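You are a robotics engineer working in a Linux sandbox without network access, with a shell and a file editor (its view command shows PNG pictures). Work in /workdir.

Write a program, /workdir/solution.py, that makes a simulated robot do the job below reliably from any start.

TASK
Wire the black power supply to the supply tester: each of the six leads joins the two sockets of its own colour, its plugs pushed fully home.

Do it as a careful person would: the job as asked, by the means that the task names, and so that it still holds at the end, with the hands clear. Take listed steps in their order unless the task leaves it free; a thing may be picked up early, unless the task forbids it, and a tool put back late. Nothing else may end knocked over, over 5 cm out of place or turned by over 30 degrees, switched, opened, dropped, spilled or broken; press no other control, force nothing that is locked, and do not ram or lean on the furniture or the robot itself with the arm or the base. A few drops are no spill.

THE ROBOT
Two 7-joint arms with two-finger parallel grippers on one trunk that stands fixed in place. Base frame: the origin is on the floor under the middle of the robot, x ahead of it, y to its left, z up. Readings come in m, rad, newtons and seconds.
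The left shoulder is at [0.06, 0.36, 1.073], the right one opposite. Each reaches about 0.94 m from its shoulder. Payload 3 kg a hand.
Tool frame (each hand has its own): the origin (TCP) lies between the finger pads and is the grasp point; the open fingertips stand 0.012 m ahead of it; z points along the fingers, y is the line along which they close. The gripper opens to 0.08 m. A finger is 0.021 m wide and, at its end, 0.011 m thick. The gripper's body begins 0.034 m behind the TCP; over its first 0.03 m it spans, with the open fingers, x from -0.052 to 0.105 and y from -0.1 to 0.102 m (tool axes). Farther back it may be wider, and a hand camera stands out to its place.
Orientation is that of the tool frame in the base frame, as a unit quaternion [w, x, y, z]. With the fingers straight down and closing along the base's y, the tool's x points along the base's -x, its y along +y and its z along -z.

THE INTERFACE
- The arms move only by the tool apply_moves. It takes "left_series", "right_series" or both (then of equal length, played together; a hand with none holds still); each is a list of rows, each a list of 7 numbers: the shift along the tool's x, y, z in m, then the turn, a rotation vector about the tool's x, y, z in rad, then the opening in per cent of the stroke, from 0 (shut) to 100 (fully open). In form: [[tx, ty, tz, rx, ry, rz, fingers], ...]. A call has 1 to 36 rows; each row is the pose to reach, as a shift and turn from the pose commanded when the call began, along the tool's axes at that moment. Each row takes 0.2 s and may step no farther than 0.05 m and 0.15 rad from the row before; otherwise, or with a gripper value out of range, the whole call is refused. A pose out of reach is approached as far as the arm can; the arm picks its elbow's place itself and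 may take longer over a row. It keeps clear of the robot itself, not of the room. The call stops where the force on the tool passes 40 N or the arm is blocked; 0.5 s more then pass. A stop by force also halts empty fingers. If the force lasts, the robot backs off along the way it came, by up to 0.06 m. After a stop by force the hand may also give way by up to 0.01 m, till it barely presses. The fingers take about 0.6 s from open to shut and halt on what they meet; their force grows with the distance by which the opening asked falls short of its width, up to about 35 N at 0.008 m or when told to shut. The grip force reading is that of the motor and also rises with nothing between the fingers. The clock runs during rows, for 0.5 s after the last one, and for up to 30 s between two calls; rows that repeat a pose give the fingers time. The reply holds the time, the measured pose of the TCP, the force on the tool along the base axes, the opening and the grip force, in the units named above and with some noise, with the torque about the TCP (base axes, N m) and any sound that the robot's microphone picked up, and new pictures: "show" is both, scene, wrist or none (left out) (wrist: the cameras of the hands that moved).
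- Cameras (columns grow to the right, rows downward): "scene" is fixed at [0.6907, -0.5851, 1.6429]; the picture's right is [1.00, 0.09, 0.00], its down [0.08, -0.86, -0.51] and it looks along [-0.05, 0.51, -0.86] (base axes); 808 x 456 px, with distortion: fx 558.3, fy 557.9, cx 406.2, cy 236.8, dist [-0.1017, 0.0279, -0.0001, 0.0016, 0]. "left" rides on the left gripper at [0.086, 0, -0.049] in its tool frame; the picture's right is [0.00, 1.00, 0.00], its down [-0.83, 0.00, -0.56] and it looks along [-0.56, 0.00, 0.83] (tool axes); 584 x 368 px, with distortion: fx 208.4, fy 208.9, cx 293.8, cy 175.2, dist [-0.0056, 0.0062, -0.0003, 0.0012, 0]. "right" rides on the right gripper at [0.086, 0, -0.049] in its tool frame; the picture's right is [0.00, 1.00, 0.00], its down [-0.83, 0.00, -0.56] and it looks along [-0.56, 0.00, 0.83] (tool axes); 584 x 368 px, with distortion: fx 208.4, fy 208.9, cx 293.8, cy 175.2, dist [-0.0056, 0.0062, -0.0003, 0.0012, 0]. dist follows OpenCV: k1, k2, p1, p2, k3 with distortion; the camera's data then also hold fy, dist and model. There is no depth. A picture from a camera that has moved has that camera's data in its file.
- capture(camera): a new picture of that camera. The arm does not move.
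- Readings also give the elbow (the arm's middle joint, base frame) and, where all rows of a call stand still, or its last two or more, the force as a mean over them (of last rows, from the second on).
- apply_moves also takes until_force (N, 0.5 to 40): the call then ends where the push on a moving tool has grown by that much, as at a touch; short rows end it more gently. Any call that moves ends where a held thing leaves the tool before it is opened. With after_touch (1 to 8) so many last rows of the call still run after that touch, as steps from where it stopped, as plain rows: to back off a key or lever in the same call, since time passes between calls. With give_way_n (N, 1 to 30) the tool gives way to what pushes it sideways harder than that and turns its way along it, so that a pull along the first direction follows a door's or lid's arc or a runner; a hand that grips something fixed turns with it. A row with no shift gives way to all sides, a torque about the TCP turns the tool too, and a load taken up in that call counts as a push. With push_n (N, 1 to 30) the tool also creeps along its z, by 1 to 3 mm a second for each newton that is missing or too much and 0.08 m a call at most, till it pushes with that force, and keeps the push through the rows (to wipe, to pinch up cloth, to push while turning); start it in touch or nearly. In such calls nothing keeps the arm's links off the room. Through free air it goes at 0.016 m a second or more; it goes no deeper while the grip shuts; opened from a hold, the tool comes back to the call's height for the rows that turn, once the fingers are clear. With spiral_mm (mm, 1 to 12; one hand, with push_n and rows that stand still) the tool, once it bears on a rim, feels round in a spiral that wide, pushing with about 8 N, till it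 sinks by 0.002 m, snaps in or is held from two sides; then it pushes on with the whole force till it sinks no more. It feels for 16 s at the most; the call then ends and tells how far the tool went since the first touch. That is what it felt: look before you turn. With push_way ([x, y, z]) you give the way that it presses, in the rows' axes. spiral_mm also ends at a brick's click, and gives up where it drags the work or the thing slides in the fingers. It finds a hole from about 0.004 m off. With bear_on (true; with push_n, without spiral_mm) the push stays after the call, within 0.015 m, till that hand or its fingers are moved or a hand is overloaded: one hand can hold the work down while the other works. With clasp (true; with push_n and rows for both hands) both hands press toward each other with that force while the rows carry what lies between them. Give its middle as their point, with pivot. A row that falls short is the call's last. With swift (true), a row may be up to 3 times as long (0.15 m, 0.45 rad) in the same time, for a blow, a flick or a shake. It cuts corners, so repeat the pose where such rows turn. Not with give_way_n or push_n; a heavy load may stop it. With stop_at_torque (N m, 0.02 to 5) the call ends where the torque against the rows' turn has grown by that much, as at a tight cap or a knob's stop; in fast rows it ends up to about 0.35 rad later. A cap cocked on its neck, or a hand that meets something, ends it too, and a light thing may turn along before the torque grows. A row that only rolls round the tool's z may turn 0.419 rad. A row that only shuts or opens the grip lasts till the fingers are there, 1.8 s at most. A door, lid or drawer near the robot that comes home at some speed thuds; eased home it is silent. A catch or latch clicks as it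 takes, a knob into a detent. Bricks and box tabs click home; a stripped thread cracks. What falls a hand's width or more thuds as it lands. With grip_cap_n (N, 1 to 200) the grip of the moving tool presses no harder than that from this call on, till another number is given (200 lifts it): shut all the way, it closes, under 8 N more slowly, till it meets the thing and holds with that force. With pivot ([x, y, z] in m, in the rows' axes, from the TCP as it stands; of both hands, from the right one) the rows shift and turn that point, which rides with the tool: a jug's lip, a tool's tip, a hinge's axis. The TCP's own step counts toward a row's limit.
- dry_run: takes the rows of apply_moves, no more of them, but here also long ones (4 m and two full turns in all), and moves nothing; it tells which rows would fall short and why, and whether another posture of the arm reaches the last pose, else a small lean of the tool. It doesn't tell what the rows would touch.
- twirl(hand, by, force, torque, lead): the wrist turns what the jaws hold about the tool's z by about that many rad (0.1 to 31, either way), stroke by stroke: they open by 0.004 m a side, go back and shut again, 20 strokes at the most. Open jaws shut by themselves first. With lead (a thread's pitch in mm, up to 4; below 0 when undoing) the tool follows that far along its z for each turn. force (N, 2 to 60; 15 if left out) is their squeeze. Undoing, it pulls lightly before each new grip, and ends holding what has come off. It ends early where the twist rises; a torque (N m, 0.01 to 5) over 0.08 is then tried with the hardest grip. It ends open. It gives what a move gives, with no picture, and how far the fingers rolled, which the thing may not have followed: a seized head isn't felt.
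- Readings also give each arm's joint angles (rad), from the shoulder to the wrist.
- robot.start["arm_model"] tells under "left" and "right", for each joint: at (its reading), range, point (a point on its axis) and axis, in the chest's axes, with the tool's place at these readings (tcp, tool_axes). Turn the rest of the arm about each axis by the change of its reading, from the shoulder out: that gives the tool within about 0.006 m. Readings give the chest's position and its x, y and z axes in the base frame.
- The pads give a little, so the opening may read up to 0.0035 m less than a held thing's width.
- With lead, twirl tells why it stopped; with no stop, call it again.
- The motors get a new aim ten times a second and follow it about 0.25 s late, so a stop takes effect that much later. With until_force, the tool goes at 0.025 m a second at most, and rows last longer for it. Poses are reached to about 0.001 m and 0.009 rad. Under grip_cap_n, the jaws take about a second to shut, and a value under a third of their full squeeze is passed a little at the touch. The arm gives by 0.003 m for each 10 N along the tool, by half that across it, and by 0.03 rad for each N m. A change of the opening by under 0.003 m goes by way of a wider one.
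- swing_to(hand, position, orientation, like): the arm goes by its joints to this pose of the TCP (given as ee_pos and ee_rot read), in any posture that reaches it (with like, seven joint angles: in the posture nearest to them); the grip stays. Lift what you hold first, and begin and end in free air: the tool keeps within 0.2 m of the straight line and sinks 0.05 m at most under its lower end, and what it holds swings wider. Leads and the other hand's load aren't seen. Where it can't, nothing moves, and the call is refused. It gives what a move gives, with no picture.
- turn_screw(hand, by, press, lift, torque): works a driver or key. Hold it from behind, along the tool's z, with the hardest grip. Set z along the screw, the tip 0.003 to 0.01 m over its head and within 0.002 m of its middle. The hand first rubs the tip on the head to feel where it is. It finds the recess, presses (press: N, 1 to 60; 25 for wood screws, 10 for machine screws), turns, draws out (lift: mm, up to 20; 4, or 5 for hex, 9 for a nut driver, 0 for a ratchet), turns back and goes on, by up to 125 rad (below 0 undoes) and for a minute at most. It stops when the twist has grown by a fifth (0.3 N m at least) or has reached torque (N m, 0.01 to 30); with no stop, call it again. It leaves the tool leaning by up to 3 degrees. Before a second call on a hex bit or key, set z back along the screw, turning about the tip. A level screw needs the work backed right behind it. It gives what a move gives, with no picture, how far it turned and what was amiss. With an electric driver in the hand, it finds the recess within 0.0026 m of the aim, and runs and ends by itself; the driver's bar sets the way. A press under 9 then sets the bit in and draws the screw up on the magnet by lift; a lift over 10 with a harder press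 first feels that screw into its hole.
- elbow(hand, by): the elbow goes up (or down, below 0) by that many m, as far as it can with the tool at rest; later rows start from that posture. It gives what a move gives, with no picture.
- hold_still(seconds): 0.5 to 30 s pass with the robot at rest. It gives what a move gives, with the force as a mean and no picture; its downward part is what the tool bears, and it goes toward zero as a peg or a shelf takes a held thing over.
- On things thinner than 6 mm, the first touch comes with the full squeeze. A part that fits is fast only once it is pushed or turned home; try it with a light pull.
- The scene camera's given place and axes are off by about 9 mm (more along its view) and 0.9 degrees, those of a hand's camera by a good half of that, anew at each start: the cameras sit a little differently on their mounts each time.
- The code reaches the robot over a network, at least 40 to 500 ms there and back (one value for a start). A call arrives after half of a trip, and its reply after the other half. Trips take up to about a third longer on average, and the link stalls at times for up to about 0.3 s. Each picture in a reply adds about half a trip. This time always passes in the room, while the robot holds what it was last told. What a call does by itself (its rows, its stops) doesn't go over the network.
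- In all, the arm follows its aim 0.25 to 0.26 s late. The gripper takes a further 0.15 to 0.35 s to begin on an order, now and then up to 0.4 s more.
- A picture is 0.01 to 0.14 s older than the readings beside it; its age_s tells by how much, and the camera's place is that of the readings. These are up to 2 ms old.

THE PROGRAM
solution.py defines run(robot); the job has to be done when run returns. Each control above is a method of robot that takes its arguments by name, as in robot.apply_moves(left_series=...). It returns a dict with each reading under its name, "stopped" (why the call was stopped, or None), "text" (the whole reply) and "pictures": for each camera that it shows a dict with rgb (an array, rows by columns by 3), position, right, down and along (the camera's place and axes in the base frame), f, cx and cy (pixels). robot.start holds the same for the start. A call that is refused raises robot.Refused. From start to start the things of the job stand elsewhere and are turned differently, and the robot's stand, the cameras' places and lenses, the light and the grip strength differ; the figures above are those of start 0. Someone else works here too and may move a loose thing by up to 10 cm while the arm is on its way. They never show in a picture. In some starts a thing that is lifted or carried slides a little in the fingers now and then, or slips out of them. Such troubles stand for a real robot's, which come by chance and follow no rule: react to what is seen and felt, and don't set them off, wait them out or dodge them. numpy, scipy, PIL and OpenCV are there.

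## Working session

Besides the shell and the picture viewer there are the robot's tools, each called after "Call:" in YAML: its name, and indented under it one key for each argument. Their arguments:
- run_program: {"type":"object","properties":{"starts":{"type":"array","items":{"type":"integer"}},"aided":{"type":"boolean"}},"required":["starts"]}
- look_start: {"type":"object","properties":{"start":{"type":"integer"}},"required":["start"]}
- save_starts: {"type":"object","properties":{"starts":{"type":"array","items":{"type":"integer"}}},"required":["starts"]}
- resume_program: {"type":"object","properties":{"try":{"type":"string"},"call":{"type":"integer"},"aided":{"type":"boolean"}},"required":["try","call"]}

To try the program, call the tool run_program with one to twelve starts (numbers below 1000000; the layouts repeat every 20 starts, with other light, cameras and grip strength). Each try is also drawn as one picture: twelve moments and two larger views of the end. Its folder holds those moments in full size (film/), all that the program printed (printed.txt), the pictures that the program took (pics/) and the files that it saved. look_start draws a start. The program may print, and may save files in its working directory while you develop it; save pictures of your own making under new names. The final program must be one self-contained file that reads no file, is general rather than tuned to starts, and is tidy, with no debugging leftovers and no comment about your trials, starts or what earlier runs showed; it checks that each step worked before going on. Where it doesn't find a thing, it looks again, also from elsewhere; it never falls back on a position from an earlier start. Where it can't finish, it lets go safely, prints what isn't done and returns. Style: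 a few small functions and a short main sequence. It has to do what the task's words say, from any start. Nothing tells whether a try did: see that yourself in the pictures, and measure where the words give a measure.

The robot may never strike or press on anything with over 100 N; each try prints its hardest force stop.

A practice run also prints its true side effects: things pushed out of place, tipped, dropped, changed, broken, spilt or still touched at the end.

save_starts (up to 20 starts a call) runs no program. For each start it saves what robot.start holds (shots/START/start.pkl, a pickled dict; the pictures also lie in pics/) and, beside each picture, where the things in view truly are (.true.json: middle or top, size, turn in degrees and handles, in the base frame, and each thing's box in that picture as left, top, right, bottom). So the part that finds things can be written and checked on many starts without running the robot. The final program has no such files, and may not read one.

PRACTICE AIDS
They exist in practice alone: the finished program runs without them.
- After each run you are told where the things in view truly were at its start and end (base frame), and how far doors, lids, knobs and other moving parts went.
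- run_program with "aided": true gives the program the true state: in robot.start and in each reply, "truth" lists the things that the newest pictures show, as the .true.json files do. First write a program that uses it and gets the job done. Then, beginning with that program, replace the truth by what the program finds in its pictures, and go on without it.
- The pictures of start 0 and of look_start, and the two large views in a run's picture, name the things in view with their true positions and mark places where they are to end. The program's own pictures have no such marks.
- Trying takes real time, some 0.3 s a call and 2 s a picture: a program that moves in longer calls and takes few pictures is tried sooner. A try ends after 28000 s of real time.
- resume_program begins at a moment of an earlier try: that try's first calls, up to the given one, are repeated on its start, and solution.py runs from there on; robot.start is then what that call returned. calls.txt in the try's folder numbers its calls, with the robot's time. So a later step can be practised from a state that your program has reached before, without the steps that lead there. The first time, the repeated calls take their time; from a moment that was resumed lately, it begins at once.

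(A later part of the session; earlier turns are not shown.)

```bash
cd /workdir/runs; for r in 012 013 014 015 016; do echo == $r; grep -h "STATE\|REPUSH\|AGAIN\|PULL\|pushed\|pop\|snap" ${r}_start18/notes.txt | sed 's/^\[[^]]*\] //; s/  */ /g' | cut -c1-175 | head -19; done
```

```text
== 012
STATE begin sb -1.7,-1.8,0.5 y2 t-1 | sw -1.7,-1.8,0.5 y1 t0 | tb -3.1,-1.0,1.5 y-1 t-3 | tw -6.4,1.4,-1.5 y-7 t6
== 013
STATE begin sb -1.7,-1.8,0.5 y2 t-1 | sw -1.7,-1.8,0.5 y1 t0 | tb -3.1,-1.0,1.5 y-1 t-3 | tw -6.4,1.4,-1.5 y-7 t6
STATE gripped 0.0460 sb -1.7,-1.8,0.5 y2 t-1 | sw -1.7,-1.8,0.5 y1 t0 | tb -3.1,-1.0,0.5 y-1 t2 | tw -6.4,1.4,-1.5 y-7 t6
REPUSH tester white False [ 0.0012 0.0011 0.0014 -0.0035 -0.0025 -0.0005] [-10.3323 1.0504 0.8 ]
STATE pushed sb -1.7,-1.8,0.5 y2 t-1 | sw -1.7,-1.8,0.5 y1 t0 | tb -2.4,-0.2,0.5 y-1 t2 | tw -5.0,1.4,-1.5 y-6 t6
STATE after sb -1.7,-1.8,0.5 y2 t-1 | sw -1.7,-1.8,0.5 y1 t0 | tb -1.7,0.5,0.5 y-1 t2 | tw -5.0,1.4,-1.5 y-7 t5
STATE gripped 0.0149 sb -1.7,-1.8,0.5 y2 t-1 | sw -1.7,-1.8,0.5 y1 t0 | tb -1.7,0.5,0.5 y-2 t2 | tw -4.3,2.1,-1.5 y-7 t5
REPUSH tester blue False [-0.0003 -0.0003 0. -0.0037 -0.013 0.0075] [-10.7543 0.7643 2.4 ]
STATE pushed sb -1.7,-1.8,0.5 y2 t-1 | sw -1.7,-1.8,0.5 y1 t0 | tb -1.7,0.5,0.5 y-1 t1 | tw -4.3,2.1,-1.5 y-8 t5
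STATE after sb -1.7,-1.8,0.5 y2 t-1 | sw -1.7,-1.8,0.5 y1 t0 | tb -1.0,-0.2,0.5 y-1 t1 | tw -4.3,2.1,-1.5 y-8 t5
STATE gripped 0.0443 sb -1.7,-1.8,0.5 y3 t0 | sw -1.7,-0.4,0.5 y1 t0 | tb -1.0,-0.2,0.5 y-1 t1 | tw -4.3,2.1,-1.5 y-8 t5
REPUSH supply white False [-0.0008 0.0006 0.0004 -0.0054 -0.0047 0.0024] [-12.7971 -2.7647 0.6 ]
STATE pushed sb -1.7,-1.8,0.5 y3 t0 | sw -1.7,-0.4,0.5 y1 t0 | tb -1.0,-0.2,0.5 y-1 t1 | tw -4.3,2.1,-1.5 y-8 t5
STATE after sb -1.7,-1.8,0.5 y3 t0 | sw -1.7,-0.4,0.5 y0 t0 | tb -1.0,-0.2,0.5 y-1 t1 | tw -4.3,2.1,-1.5 y-8 t5
STATE down blue 0.004 [-2.5 -0.2 1.4] sb -1.7,-1.8,0.5 y3 t0 | sw -1.7,-0.4,0.5 y0 t0 | tb -1.0,-0.2,-0.5 y-1 t4 | tw -4.3,2.1,-1.5 y-8 t5
STATE up sb -1.7,-1.8,0.5 y3 t0 | sw -1.7,-0.4,0.5 y0 t0 | tb -1.7,0.5,-0.5 y-1 t4 | tw -4.3,2.1,-1.5 y-8 t5
STATE down blue 0.007 [-2.1 -0. 5.3] sb -1.7,-1.8,0.5 y3 t0 | sw -1.7,-0.4,0.5 y0 t0 | tb -1.7,0.5,-1.5 y-1 t7 | tw -4.3,2.1,-1.5 y-8 t5
STATE up sb -1.7,-1.8,0.5 y3 t0 | sw -1.7,-0.4,0.5 y0 t0 | tb -1.7,0.5,-1.5 y-1 t6 | tw -4.3,2.1,-1.5 y-8 t5
STATE down blue 0.010 [-5.4 1.9 7.5] sb -1.7,-1.8,0.5 y3 t0 | sw -1.7,-0.4,0.5 y0 t0 | tb -2.4,-0.2,-3.5 y-1 t12 | tw -4.3,2.1,-1.5 y-8 t5
STATE up sb -1.7,-1.8,0.5 y3 t0 | sw -1.7,-0.4,0.5 y0 t0 | tb -2.4,-0.2,-1.5 y-1 t7 | tw -4.3,2.1,-1.5 y-8 t5
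== 014
STATE begin sb -1.7,-1.8,0.5 y2 t-1 | sw -1.7,-1.8,0.5 y1 t0 | tb -3.1,-1.0,1.5 y-1 t-3 | tw -6.4,1.4,-1.5 y-7 t6
STATE gripped 0.0460 sb -1.7,-1.8,0.5 y2 t-1 | sw -1.7,-1.8,0.5 y1 t0 | tb -3.1,-1.0,0.5 y-1 t2 | tw -6.4,1.4,-1.5 y-7 t6
REPUSH tester white False [ 0.004 0.0009 0.0024 -0.0106 -0.0021 0.0087] [ 1.0689 -1.0523 0.2 ]
STATE pushed sb -1.7,-1.8,0.5 y2 t-1 | sw -1.7,-1.8,0.5 y1 t0 | tb 0.4,1.2,0.5 y-2 t2 | tw -2.2,1.4,-0.5 y-4 t4
AGAIN None [ 0.004 0.0009 0.0024 -0.0106 -0.0021 0.0087] [-30.1639 5.1377 3.1 ]
STATE again sb -1.7,-1.8,0.5 y2 t-1 | sw -1.7,-1.8,0.5 y1 t0 | tb 0.4,1.2,0.5 y-2 t2 | tw -2.2,1.4,-0.5 y-4 t4
STATE after sb -1.7,-1.8,0.5 y2 t-1 | sw -1.7,-1.8,0.5 y1 t0 | tb 0.4,1.2,0.5 y-2 t1 | tw -2.2,1.4,-0.5 y-7 t4
STATE down blue 0.004 [0.3 0.1 0.6] sb -1.7,-1.8,0.5 y2 t-1 | sw -1.7,-1.8,0.5 y1 t0 | tb 1.7,-3.1,-0.5 y-1 t2 | tw -1.0,-0.8,-0.5 y-6 t4
STATE up sb -1.7,-1.8,0.5 y2 t-1 | sw -1.7,-1.8,0.5 y1 t0 | tb 1.7,-3.1,-0.5 y-1 t2 | tw -1.0,-0.8,-0.5 y-6 t4
STATE gripped 0.0144 sb -1.7,-1.8,0.5 y2 t-1 | sw -1.7,-1.8,0.5 y1 t0 | tb 1.7,-3.1,0.5 y-1 t0 | tw -1.0,-0.8,-0.5 y-6 t4
REPUSH tester blue False [ 0.0004 0.0027 -0.0006 -0.0023 -0.0033 0.0016] [-16.5807 -1.8471 3.4 ]
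STATE pushed sb -1.7,-1.8,0.5 y2 t-1 | sw -1.7,-1.8,0.5 y1 t0 | tb 2.4,-2.4,0.5 y-1 t0 | tw -1.0,-0.8,-0.5 y-6 t4
AGAIN None [ 0.0006 0.0029 -0.0005 -0.0033 -0.0079 0.004 ] [-4.9257 2.0851 2.1 ]
STATE again sb -1.7,-1.8,0.5 y2 t-1 | sw -1.7,-1.8,0.5 y1 t0 | tb 3.1,-3.1,0.5 y0 t0 | tw -1.0,-0.8,-0.5 y-7 t4
STATE after sb -1.7,-1.8,0.5 y2 t-1 | sw -1.7,-1.8,0.5 y1 t0 | tb 2.4,-2.4,0.5 y0 t0 | tw -1.0,-0.8,-0.5 y-7 t4
STATE down blue 0.007 [-0.5 -0.6 2.5] sb -1.7,-1.8,0.5 y3 t-1 | sw -1.7,-1.8,0.5 y1 t0 | tb 2.2,-3.2,-1.5 y0 t6 | tw -0.5,-0.9,-0.5 y-7 t4
STATE up sb -1.7,-1.8,0.5 y3 t-1 | sw -1.7,-1.8,0.5 y1 t0 | tb 2.2,-3.2,-1.5 y0 t5 | tw -0.5,-0.9,-0.5 y-7 t4
STATE gripped 0.0147 sb -1.7,-1.8,0.5 y3 t-1 | sw -1.7,-1.8,0.5 y1 t0 | tb 2.2,-3.2,-0.5 y-2 t3 | tw -0.5,-0.9,-0.5 y-7 t4
REPUSH tester blue False [ 0.0013 0.0026 0.0001 -0.0083 -0.0092 0.0087] [-19.2471 -2.7639 2.4 ]
== 015
STATE begin sb -1.7,-1.8,0.5 y2 t-1 | sw -1.7,-1.8,0.5 y1 t0 | tb -3.1,-1.0,1.5 y-1 t-3 | tw -6.4,1.4,-1.5 y-7 t6
== 016
STATE begin sb -1.7,-1.8,0.5 y2 t-1 | sw -1.7,-1.8,0.5 y1 t0 | tb -3.1,-1.0,1.5 y-1 t-3 | tw -6.4,1.4,-1.5 y-7 t6
STATE gripped 0.0453 sb -1.7,-1.8,0.5 y2 t-1 | sw -1.7,-1.8,0.5 y1 t0 | tb -0.7,0.5,0.5 y-2 t-1 | tw -4.4,0.8,-1.5 y-4 t6
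 apply_moves pop None []
PULL tester white -0.4:0.3 -0.7:3.5 -0.7:5.6 -3.1:5.2 -7.1:-0.3pop -8.1:0.8 -9.0:-0.7 -11.5:-0.8 -12.9:-0.0
STATE pulled sb -1.7,-1.8,0.5 y2 t-1 | sw -1.7,-1.8,0.5 y1 t0 | tb -0.7,0.5,0.5 y-2 t-1 | tw -16.4,1.4,-2.5 y-2 t6
 apply_moves snap stopped in row 4 (right hand): it sank and bears again, or is held from two sides; the commanded pose is now t ['the right tool went since the first touch: [
pushed True [ 0.0041 0.0012 0.0002 -0.0058 0.0015 -0.0064] [ 2.1 -0.6 0.2]
STATE again sb -1.7,-1.8,0.5 y3 t-1 | sw -1.7,-1.8,0.5 y1 t0 | tb -1.6,1.8,0.5 y-3 t-1 | tw -1.1,0.7,-1.5 y-1 t5
STATE later sb -1.7,-1.8,0.5 y3 t-1 | sw -1.7,-1.8,0.5 y1 t0 | tb -1.6,1.8,0.5 y-3 t-1 | tw -1.1,0.7,-1.5 y-1 t5
STATE later sb -1.7,-1.8,0.5 y3 t-1 | sw -1.7,-1.8,0.5 y1 t0 | tb -1.6,1.8,0.5 y-3 t-1 | tw -1.1,0.7,-1.5 y-1 t5
STATE gripped 0.0443 sb -1.2,-1.0,-0.5 y2 t2 | sw -0.6,-0.2,0.5 y1 t0 | tb -1.6,1.8,0.5 y-3 t-1 | tw -1.1,0.7,-0.5 y-1 t5
PULL supply white -0.1:3.7 -0.6:3.8 -1.6:4.1 -2.8:4.5 -4.4:4.6 -6.5:4.9 -8.0:4.7 -9.1:4.5 -10.4:4.7
STATE pulled sb -9.0,-1.7,-0.5 y4 t2 | sw -11.9,-0.3,0.5 y1 t1 | tb -1.6,1.8,0.5 y-3 t-1 | tw -1.1,0.7,-0.5 y-1 t5
```

```bash
cd /workdir; ls; wc -l src/*.py; cat dev/mk; cat dev/hook.py
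```

```text
cache
dev
pics
runs
shots
solution.py
src
src_010
src_011
src_017
start0
v
  130 src/a_head.py
  134 src/b_arm.py
  160 src/c_view.py
  108 src/d_panel.py
  100 src/e_plug.py
  314 src/f_bench.py
  123 src/g_crew.py
  173 src/h_lead.py
   71 src/i_grasp.py
  199 src/j_plan.py
  229 src/k_steps.py
 1741 total
#!/bin/bash
cd /workdir; cat src/[a-z]_*.py "$@" dev/hook.py > solution.py

# ================================================================ DEV HOOKS
import pickle as _pickle, time as _time, traceback as _tb
LOG = []
LIMIT_T, LIMIT_S = 2100, 8
NOW = {}
_View_init = View.__init__
def _init(self, picture, mount=np.zeros(6), tool=None, width=0.08):
    _View_init(self, picture, mount, tool, width)
    self.index = len(LOG)
    LOG.append(dict(pic=picture, mount=mount, tool=tool, width=width, truth=NOW.get('truth'), tag='>'.join(f.name for f in _tb.extract_stack()[-5:-1]), time=NOW.get('time'), call=NOW.get('n')))
View.__init__ = _init
np.set_printoptions(suppress=True, linewidth=200)
NOTES = []
print = lambda *a: None
def note(*a):
    NOTES.append(' '.join(map(str, ['[%s %.0f v%d]' % (NOW.get('n'), NOW.get('time', 0), len(LOG) - 1), *[np.round(x, 4) if isinstance(x, (np.ndarray, float, np.floating)) else x for x in a]])))
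def truth_error(colour, plug):
    T = [t for t in NOW.get('truth') or [] if t['name'] == colour + ' plug']
    if not T: return ''
    t = min(T, key=lambda t: np.linalg.norm(t['centre'] - plug[:3, 3]))
    e = vector_of(between(level(t['centre'], np.radians(t['yaw'] + 90)) @ shift(0.0125), plug))
    return 'err %s %.0f tilt %s' % ((e[:3] * 1000).round(1), np.degrees(e[5]), t['tilt'])
class Spy:
    def __init__(self, robot):
        self.r, self.start, self.Refused = robot, robot.start, robot.Refused
        NOW.update(n=0, time=robot.start['time'], truth=robot.start.get('truth'))
    def __getattr__(self, name):
        def call(**kw):
            r = getattr(self.r, name)(**kw)
            NOW['n'] += 1
            if NOW['time'] > LIMIT_T or sum('SETBACK' in l for l in NOTES) > LIMIT_S: raise RuntimeError('dev limit')
            NOW['time'] = r.get('time', NOW['time'])
            if r.get('truth'): NOW['truth'] = r['truth']
            if name != 'dry_run' and (r.get('stopped') or r.get('heard')):
                note('  ', name, r.get('heard'), str(r.get('stopped'))[:110], [l[:80] for l in r['text'].split('\n') if 'first touch' in l])
            return r
        return call
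SCENES = []
_Scene_init = Scene.__init__
def _sinit(self, bench, views):
    _Scene_init(self, bench, views)
    SCENES.append(dict(views=[v.index for v in views], panels=dict(bench.panels), filled=set(bench.filled), tray=list(bench.tray)))
    note('SCENE', len(SCENES) - 1, len(self.points))
Scene.__init__ = _sinit
_run = run
def run(robot):
    t = _time.process_time()
    try:
        _run(Spy(robot))
    except Exception:
        note('CRASH', _tb.format_exc()[-600:] if 'dev limit' not in _tb.format_exc() else 'limit')
    finally:
        note('cpu', _time.process_time() - t)
        for e in LOG:
            e['pic'] = dict(e['pic'], rgb=cv2.imencode('.png', e['pic']['rgb'])[1])
        for k in range(0, len(LOG), 60):
            _pickle.dump(LOG[k:k + 60], open('log%02d.pkl' % (k // 60), 'wb'))
        _pickle.dump(SCENES, open('scenes.pkl', 'wb'))
        open('notes.txt', 'w').write('\n'.join(NOTES) + '\n')
def plan_note(move):
    SCENES[-1]['move'] = dict(move._asdict(), end=tuple(move.end), kind=type(move).__name__)
```

```bash
cd /workdir; cat src/a_head.py src/b_arm.py src/c_view.py
```

```text
"""Wire the power supply to the supply tester with six colour-coded leads.

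Poses are 4x4 matrices in the base frame. A plug, a socket and a panel have x pointing the way a
plug goes in, y to the left and z up; a plug's origin is the front of its body, so a plug that is
home has the pose of its socket. The hand holds a plug by its sides, leaning back with its camera
ahead, which keeps the palm off the panel and the camera above the device.
"""
import collections
import functools
import itertools

import cv2
import numpy as np
from scipy import fft, ndimage
from scipy.optimize import least_squares
from scipy.spatial import cKDTree
from scipy.spatial.transform import Rotation

COLOURS = ("white", "blue", "green", "yellow", "purple", "red")  # the supply's lower row first
HUES = dict(blue=220, green=135, red=2, yellow=48, purple=272)
MAT_TINT = np.array([0.83, 1.0, 0.95])
BARE, HIDDEN = -1, -2
BENCH_HEIGHT = 0.74  # nominal; measured from the sockets

WIDTH = dict(white=0.045, blue=0.016, green=0.016, red=0.023, yellow=0.020, purple=0.023)
NOSE_HEIGHT = dict(white=0.0085, blue=0.0085, green=0.0085, red=0.006, yellow=0.0085, purple=0.006)
CABLE = dict(white=0.006, blue=0.004, green=0.004, red=0.004, yellow=0.004, purple=0.004)
BODY, NOSE, FAN, THICK = 0.024, 0.009, 0.012, 0.015
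PLUG, LEAD, STEP = NOSE + BODY + FAN, 0.495, 0.008  # lengths of a plug, a whole lead and a step along it
SHORT = 12  # steps from a plug's nose within which its cable is stiff enough to carry it
FRAME_RIM, FRAME_HEIGHT = 0.005, 0.023

# Depth, width and height of each device, and its sockets as (y, z) on the panel.
DEVICES = dict(
    supply=dict(size=(0.14, 0.148, 0.085), sockets=dict(
        white=(0.045, 0.0255), blue=(-0.0115, 0.0255), green=(-0.0525, 0.0255),
        yellow=(0.048, 0.0655), red=(0.0, 0.0655), purple=(-0.048, 0.0655))),
    tester=dict(size=(0.16, 0.286, 0.108), sockets=dict(
        white=(0.1125, 0.0355), blue=(0.0555, 0.0355), yellow=(0.0135, 0.0355),
        red=(-0.0285, 0.0355), green=(-0.0705, 0.0355), purple=(-0.1125, 0.0355))))
TRAY_HEIGHT, WALL = 0.04, 0.17  # the wall's least distance behind the panels

# The palm, the camera and the housing opposite it, each as its ranges of x, y and z in the tool frame.
HAND = np.array([[(-0.0315, 0.0315), (-0.103, 0.103), (-0.11, -0.034)],
                 [(0.078, 0.105), (-0.022, 0.022), (-0.09, -0.034)],
                 [(-0.052, -0.031), (-0.025, 0.025), (-0.08, -0.034)]])
WRIST = np.array([(0.13 * np.cos(turn), 0.13 * np.sin(turn), -0.17) for turn in np.arange(0, 6.2, 0.26)])  # the ring it may fill
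FINGER_HALF, FINGER_THICK, FINGER_TIP = 0.0105, 0.0145, 0.012
FINGER_ROOM = FINGER_THICK + 0.002  # the gap that a finger needs, as the pictures measure it
CARRY, SAFE = 0.11, 0.15  # heights of the tool over the bench
TOUR = ((-0.13, 0.06, 15), (-0.19, 0.14, 30), (-0.3, 0.03, 30), (-0.22, -0.13, 20), (-0.14, -0.08, 15))  # x, y, tilt


class Setback(Exception):
    """A step did not work out; the caller looks again and retries."""


TROUBLE = (Setback, ValueError, IndexError)  # the last two arise where pictures show too little to compute with


# ---------------------------------------------------------------- geometry

def pose(position=(0, 0, 0), turn=(0, 0, 0)):
    matrix = np.eye(4)
    matrix[:3, :3] = Rotation.from_rotvec(turn).as_matrix()
    matrix[:3, 3] = position
    return matrix


def shift(x=0.0, y=0.0, z=0.0):
    return pose((x, y, z))


def level(position, heading):
    return pose(position, (0, 0, heading))


def heading_of(matrix):
    return np.arctan2(matrix[1, 0], matrix[0, 0])


def vector_of(matrix):
    return np.r_[matrix[:3, 3], Rotation.from_matrix(matrix[:3, :3]).as_rotvec()]


def nudged(matrix, step):
    return matrix @ pose(step[:3], step[3:6])


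def raised(matrix, height):
    return shift(z=max(0.0, height - matrix[2, 3])) @ matrix


def distance(a, b):
    return np.linalg.norm(a[:3, 3] - b[:3, 3])


def between(a, b):
    return np.linalg.inv(a) @ b


def carry(matrix, points):
    return np.asarray(points, float) @ matrix[:3, :3].T + matrix[:3, 3]


def seen_from(matrix, points):
    return carry(np.linalg.inv(matrix), points)


def grid(*axes):
    return np.array(list(itertools.product(*axes)), float)


def ramp(value, full, none):
    """1 at full and beyond, falling to 0 at none."""
    return np.clip((value - none) / (full - none), 0, 1)


def lean(tilt):
    """The tool pointing down with its camera ahead, leaning back by tilt (degrees)."""
    return pose(turn=Rotation.from_euler("YX", (-tilt, 180), degrees=True).as_rotvec())


def path(start, end, stride, turn):
    """Evenly spaced poses after start, up to end, at most stride (m) and turn (rad) apart."""
    step = vector_of(between(start, end))
    count = max(1, int(np.ceil(max(np.linalg.norm(step[:3]) / stride, np.linalg.norm(step[3:]) / turn))))
    return [nudged(start, step * k / count) for k in range(1, count + 1)]


# ---------------------------------------------------------------- arms

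class Chain:
    """Kinematics of one arm, solved for many poses at once."""

    def __init__(self, start, side):
        model, chest = start["arm_model"][side], np.array(start["chest position"])
        self.zero, self.limits = np.array(model["at"]), np.array(model["range"])
        self.points, self.axes = np.array(model["point"]) + chest, np.array(model["axis"])
        self.tip, self.tool = np.array(model["tcp"]) + chest, np.array(model["tool_axes"]).T

    def forward(self, joints):
        """Tool position and axes, and the points and axes of the joints, for rows of angles."""
        turn, offset = np.tile(np.eye(3), (len(joints), 1, 1)), np.zeros((len(joints), 3))
        points, axes = [], []
        for point, axis, angle in zip(self.points, self.axes, (joints - self.zero).T):
            points.append(turn @ point + offset)
            axes.append(turn @ axis)
            turn = turn @ Rotation.from_rotvec(np.outer(angle, axis)).as_matrix()
            offset = points[-1] - turn @ point
        return turn @ self.tip + offset, turn @ self.tool, np.stack(points, 1), np.stack(axes, 1)

    def solve(self, goals, joints, rounds=40):
        """Joint angles for each goal, and the room (rad) they leave; below 0 if out of reach."""
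        low, high = self.limits.T
        for k in range(rounds):
            tip, tool, points, axes = self.forward(joints)
            twist = Rotation.from_matrix(goals[:, :3, :3] @ tool.transpose(0, 2, 1)).as_rotvec()
            error = np.c_[goals[:, :3, 3] - tip, 0.3 * twist]
            columns = np.concatenate([np.cross(axes, tip[:, None] - points), 0.3 * axes], 2)
            jacobian = columns.transpose(0, 2, 1)
            inverse = columns @ np.linalg.inv(jacobian @ columns + 1e-4 * np.eye(6))
            ease = 0.2 * (np.exp((low - joints) / 0.25) - np.exp((joints - high) / 0.25))
            ease[:, 2] -= 0.04 * joints[:, 2]
            ease *= k < rounds - 5
            step = ease + (inverse @ (error[..., None] - jacobian @ ease[..., None]))[..., 0]
            step /= np.maximum(1, np.abs(step).max(1, keepdims=True) / 0.3)
            joints = np.clip(joints + step, low, high)
        room = np.minimum(joints - low, high - joints).min(1)
        room = np.minimum(room, joints[:, 3] - 0.5)
        room = np.minimum(room, 1.4 - np.abs(joints[:, 2]))
        return joints, np.where(np.linalg.norm(error, axis=1) < 0.001, room, -1.0)

    def postures(self, goals):
        """Solutions for each goal from each way of twisting the wrist: (goals, ways, ...)."""
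        seeds = np.array([[0, 0.7, 0, 1.8, roll, 0.7, spin] for roll, spin in
                          ((-1, -1), (1, -1), (-1, -2.9), (1, 1.4))])
        joints, room = self.solve(np.repeat(goals, len(seeds), 0), np.tile(seeds, (len(goals), 1)))
        return joints.reshape(len(goals), -1, 7), room.reshape(len(goals), -1)

    def follow(self, joints, poses):
        """Where rows of angles end up along a chain of poses, and the least room on the way."""
        least = np.full(len(joints), np.inf)
        for start, end in zip(poses, poses[1:]):
            for goal in path(start, end, 0.1, 0.3):
                joints, room = self.solve(np.tile(goal, (len(joints), 1, 1)), joints, 12)
                least = np.minimum(least, room)
        return joints, least


class Arm:
    """One arm with its gripper and camera."""

    def __init__(self, robot, side):
        self.robot, self.side, self.reply = robot, side, robot.start
        self.chain = Chain(robot.start, side)
        self.aim, self.opening = self.pose, 0.08
        self.mount = np.zeros(6)
        self.calibrated = False

    def reading(self, name):
        return np.array(self.reply[f"{self.side}_{name}"], float)

    @property
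    def pose(self):
        turn = Rotation.from_quat(np.roll(self.reading("ee_rot"), -1))
        return pose(self.reading("ee_pos"), turn.as_rotvec())

    def order(self, control, **arguments):
        try:
            self.reply = getattr(self.robot, control)(**arguments)
        except self.robot.Refused as refusal:
            raise Setback(f"the {self.side} arm refused a move: {refusal}")

    def rows(self, poses):
        fingers = float(np.clip(self.opening / 0.0008, 0, 100))
        return {f"{self.side}_series": [[*vector_of(between(self.aim, p)).tolist(), fingers] for p in poses]}

    def move(self, *goals, stride=0.045, rest=0, **options):
        """Go through the goals in straight lines; tells whether the last one was commanded."""
        poses = []
        for start, end in zip((self.aim,) + goals, goals):
            poses += path(start, end, stride, min(0.14, 5 * stride + 0.02))
        poses += poses[-1:] * rest
        for first in range(0, len(poses), 36):
            part = poses[first:first + 36]
            self.order("apply_moves", **self.rows(part), **options)
            if self.reply["stopped"] or "push_n" in options:
                self.aim = self.pose
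                return False
            self.aim = part[-1]
        return True

    def go(self, *goals, **options):
        if not self.move(*goals, **options):
            raise Setback(f"the {self.side} arm was stopped: {self.reply['stopped']}")

    def settle(self, goal, tolerance=0.0004):
        """Trim away what the joints' friction leaves between the tool and its goal."""
        for _ in range(3):
            error = between(self.pose, goal)
            if np.linalg.norm(error[:3, 3]) < tolerance or np.linalg.norm(error[:3, 3]) > 0.008:
                break
            self.go(self.aim @ error, rest=1)

    def grip(self, opening):
        self.opening = opening
        if not self.move(self.aim, rest=2):
            self.move(shift(z=0.001) @ self.aim, rest=2)
        return float(self.reading("width"))

    def swing(self, goal, joints):
        turn = np.roll(Rotation.from_matrix(goal[:3, :3]).as_quat(), 1)
        self.order("swing_to", hand=self.side, position=goal[:3, 3].tolist(), orientation=turn.tolist(), like=joints.tolist())
        self.aim = self.pose if self.reply["stopped"] else goal

    def look(self, *goals, **options):
        """Go through the goals, come to rest and take a picture."""
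        if goals:
            self.go(*goals, **options)
        self.go(self.aim, show="wrist")
        return View(self.reply["pictures"][self.side], self.mount, self.pose, self.reading("width"))


# ---------------------------------------------------------------- pictures

def sample(image, pixels, outside=0):
    maps = np.asarray(pixels, np.float32).reshape(-1, np.shape(pixels)[-2], 2)
    mode = cv2.INTER_LINEAR if image.dtype == np.float32 else cv2.INTER_NEAREST
    values = cv2.remap(image, maps, None, mode, borderValue=outside)
    return values.reshape(np.shape(pixels)[:-1] + image.shape[2:])


def paint(image, outlines, value=1):
    """Fill the convex hull of each set of pixel positions."""
    for points in outlines:
        hull = cv2.convexHull(np.round(np.clip(points, -3000, 3000) * 16).astype(np.int32))
        cv2.fillConvexPoly(image, hull, value, shift=4)
    return image


def grown(mask, radius):
    size = 2 * int(round(radius)) + 1
    return cv2.dilate(mask.astype(np.uint8), cv2.getStructuringElement(cv2.MORPH_ELLIPSE, (size, size))) > 0


def finger_parts(width):
    """Convex pieces of the two fingers, in the tool frame."""
    parts = []
    for side in (1, -1):
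        tip = grid((-FINGER_HALF, FINGER_HALF), side * (width / 2 + np.array([0, FINGER_THICK])), (-0.011, FINGER_TIP))
        knee = grid((-FINGER_HALF, FINGER_HALF), side * (width / 2 + np.array([0.003, 0.027])), (-0.045, -0.024))
        parts += [tip, np.r_[tip[tip[:, 2] < 0], knee]]
    return parts


class View:
    """A picture with its camera, and a label for each pixel: a lead's colour, BARE or HIDDEN."""

    def __init__(self, picture, mount=np.zeros(6), tool=None, width=0.08):
        self.picture, self.mount, self.tool, self.width = picture, mount, tool, float(width)
        axes = Rotation.from_matrix(np.column_stack([picture[k] for k in ("right", "down", "along")]))
        self.nominal = pose(picture["position"], axes.as_rotvec())
        self.matrix = np.array([[picture["f"], 0, picture["cx"]], [0, picture["fy"], picture["cy"]], [0, 0, 1]])
        self.classify()

    @property
    def camera(self):
        return nudged(self.nominal, self.mount)

    def project(self, points, mount=None):
        camera = self.camera if mount is None else nudged(self.nominal, mount)
        local = (np.asarray(points, float) - camera[:3, 3]) @ camera[:3, :3]
        x, y = (np.clip(local[..., k] / np.maximum(local[..., 2], 1e-4), -2.5, 2.5) for k in (0, 1))
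        k1, k2, p1, p2, k3 = self.picture["dist"]
        r = x * x + y * y
        scale = 1 + r * (k1 + r * (k2 + r * k3))
        bent = np.stack([x * scale + 2 * p1 * x * y + p2 * (r + 2 * x * x),
                         y * scale + 2 * p2 * x * y + p1 * (r + 2 * y * y)], -1)
        return bent * self.matrix.diagonal()[:2] + self.matrix[:2, 2]

    def ground(self, pixels, height):
        """Where the rays through the pixels meet a level plane."""
        flat = cv2.undistortPoints(np.asarray(pixels, float).reshape(-1, 1, 2), self.matrix,
                                   np.array(self.picture["dist"], float)).reshape(-1, 2)
        camera = self.camera
        rays = np.c_[flat, np.ones(len(flat))] @ camera[:3, :3].T
        return camera[:3, 3] + rays * (height - camera[2, 3]) / np.minimum(rays[:, 2:], -1e-3)

    def rectified(self, image, corner, cell, shape):
        """An image's values on a grid of cells in the x-y plane of a pose: rows along x, columns along y."""
        plane = between(self.camera, corner)[:3, (1, 0, 3)] * (cell, cell, 1)
        maps = cv2.initUndistortRectifyMap(self.matrix, np.array(self.picture["dist"], float),
                                           np.linalg.inv(plane), np.eye(3), shape[::-1], cv2.CV_32FC1)
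        return cv2.remap(image, *maps, cv2.INTER_NEAREST, borderValue=HIDDEN)

    def scale(self, point):
        """Pixels per metre at a point."""
        return self.matrix[0, 0] / max(0.02, between(self.camera, pose(point))[2, 3])

    def gripper_mask(self):
        mask = np.zeros(self.picture["rgb"].shape[:2], np.uint8)
        if self.tool is not None:
            parts = finger_parts(self.width) + finger_parts(self.width + 0.006)
            paint(mask, [self.project(carry(self.tool, part)) for part in parts])
            mask[int(self.project(carry(self.tool, (0.018, 0, -0.036)))[1]) - 3:] = 1
        return mask > 0

    def classify(self):
        """Balance the colours on the grey-green mat, then label the pixels by hue."""
        rgb = cv2.GaussianBlur(self.picture["rgb"].astype(np.float32), (0, 0), 0.6) + 1
        hidden = self.gripper_mask()
        hue, saturation, value = cv2.split(cv2.cvtColor(rgb, cv2.COLOR_RGB2HSV))
        redness = rgb[..., 0] / rgb[..., 1]
        dull = (saturation < 0.3) & (value > 50) & ~hidden & (rgb[..., 2] < 1.08 * rgb[..., 1])
        floor = np.percentile(redness[dull], 8) if dull.any() else 1
        mat = dull & (redness < floor + 0.05)
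        self.rgb = rgb / (np.median(rgb[mat], 0) / MAT_TINT if mat.any() else 128).astype(np.float32)
        hue, saturation, value = cv2.split(cv2.cvtColor(self.rgb, cv2.COLOR_RGB2HSV))
        neutral = (self.rgb[..., 0] > 0.915 * self.rgb[..., 1]) & (saturation < 0.25) & (value > 0.6)
        self.labels = np.full(hue.shape, BARE, np.int16)
        self.labels[grown(~grown(~neutral, 1), 1)] = COLOURS.index("white")
        for colour, middle in HUES.items():
            near = np.abs((hue - middle + 180) % 360 - 180) < (16 if colour in ("red", "yellow") else 26)
            self.labels[near & (saturation > 0.38) & (value > 0.25)] = COLOURS.index(colour)
        self.labels[hidden] = HIDDEN
        self.mat = (np.abs(hue - 160) < 45) & (saturation > 0.1) & (saturation < 0.3) & (value > 0.5) & ~hidden

    def over_mat(self, margin):
        """The pixels within the mat's outline, widened by about margin (m)."""
        solid = np.argwhere(~grown(~self.mat, 4))[:, ::-1]
        outline = paint(np.zeros(self.mat.shape, np.uint8), [solid] if len(solid) else [])
        return grown(outline, 2 + 800 * margin)

    def mask(self, colour):
        return self.labels == COLOURS.index(colour)

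    def edges(self, colour, points, outward, reach):
        """Where a colour ends along each outward direction (px from the point), and if it does."""
        steps = np.arange(-reach - 2, reach + 2.25, 0.5)
        pixels = points[:, None] + steps[:, None] * outward[:, None]
        labels = sample(self.labels, pixels, HIDDEN)
        inside = (labels == COLOURS.index(colour)).astype(float)
        count = len(steps) - 8
        drop = sum(inside[:, k:k + count] - inside[:, 8 - k:8 - k + count] for k in range(4)) / 4
        best = np.argmax(drop - 0.25 * np.abs(steps[4:-4]) / reach, 1)
        window = best[:, None] + np.arange(9)
        rgb = np.take_along_axis(sample(self.rgb, pixels), window[..., None], 1)
        contrast = rgb[:, :2].mean(1) - rgb[:, -2:].mean(1)
        fall = np.maximum(-np.diff(np.einsum("nkc,nc->nk", rgb, contrast), axis=1), 1e-9) ** 2
        offset = (fall * (steps[window[:, 1:]] - 0.25)).sum(1) / fall.sum(1)
        seen = (np.take_along_axis(labels, window, 1) != HIDDEN).all(1)
        return offset, seen & (drop[np.arange(len(best)), best] > 0.7), seen


class Outline:
    """Model points on a colour's border, matched to the edges that a picture shows there."""

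    def __init__(self, view, colour, placed, points, outward, reach):
        self.view, pixels = view, view.project(carry(placed, points))
        offset, found, seen = view.edges(colour, pixels, outward, reach)
        self.points, self.outward, self.seen = points[found], outward[found], seen.sum()
        self.targets = (pixels + offset[:, None] * outward)[found]

    def misfit(self, placed, mount=None):
        return ((self.targets - self.view.project(carry(placed, self.points), mount)) * self.outward).sum(1)


def fit(residuals, spread, firm=lambda step: ()):
    """Parameters, expected within spread of zero, that minimise the residuals (px) robustly, the firm ones plainly."""
    def cost(x):
        r = residuals(x * spread)
        return np.r_[np.sign(r) * np.sqrt(np.log1p((r / 0.5) ** 2)), x, firm(x * spread)]
    return least_squares(cost, np.zeros(len(spread)), method="lm", diff_step=1e-4, max_nfev=30 * len(spread)).x * spread


def normals(view, points, along, middle):
    """Unit directions in the picture across edges through the points, away from middle."""
    pixels = view.project(points)
    tangent = view.project(points + 0.001 * along) - pixels
    across = tangent[:, ::-1] * (1, -1) / (np.linalg.norm(tangent, axis=1, keepdims=True) + 1e-9)
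    return across * np.sign(((pixels - view.project(middle)) * across).sum(1, keepdims=True))
```

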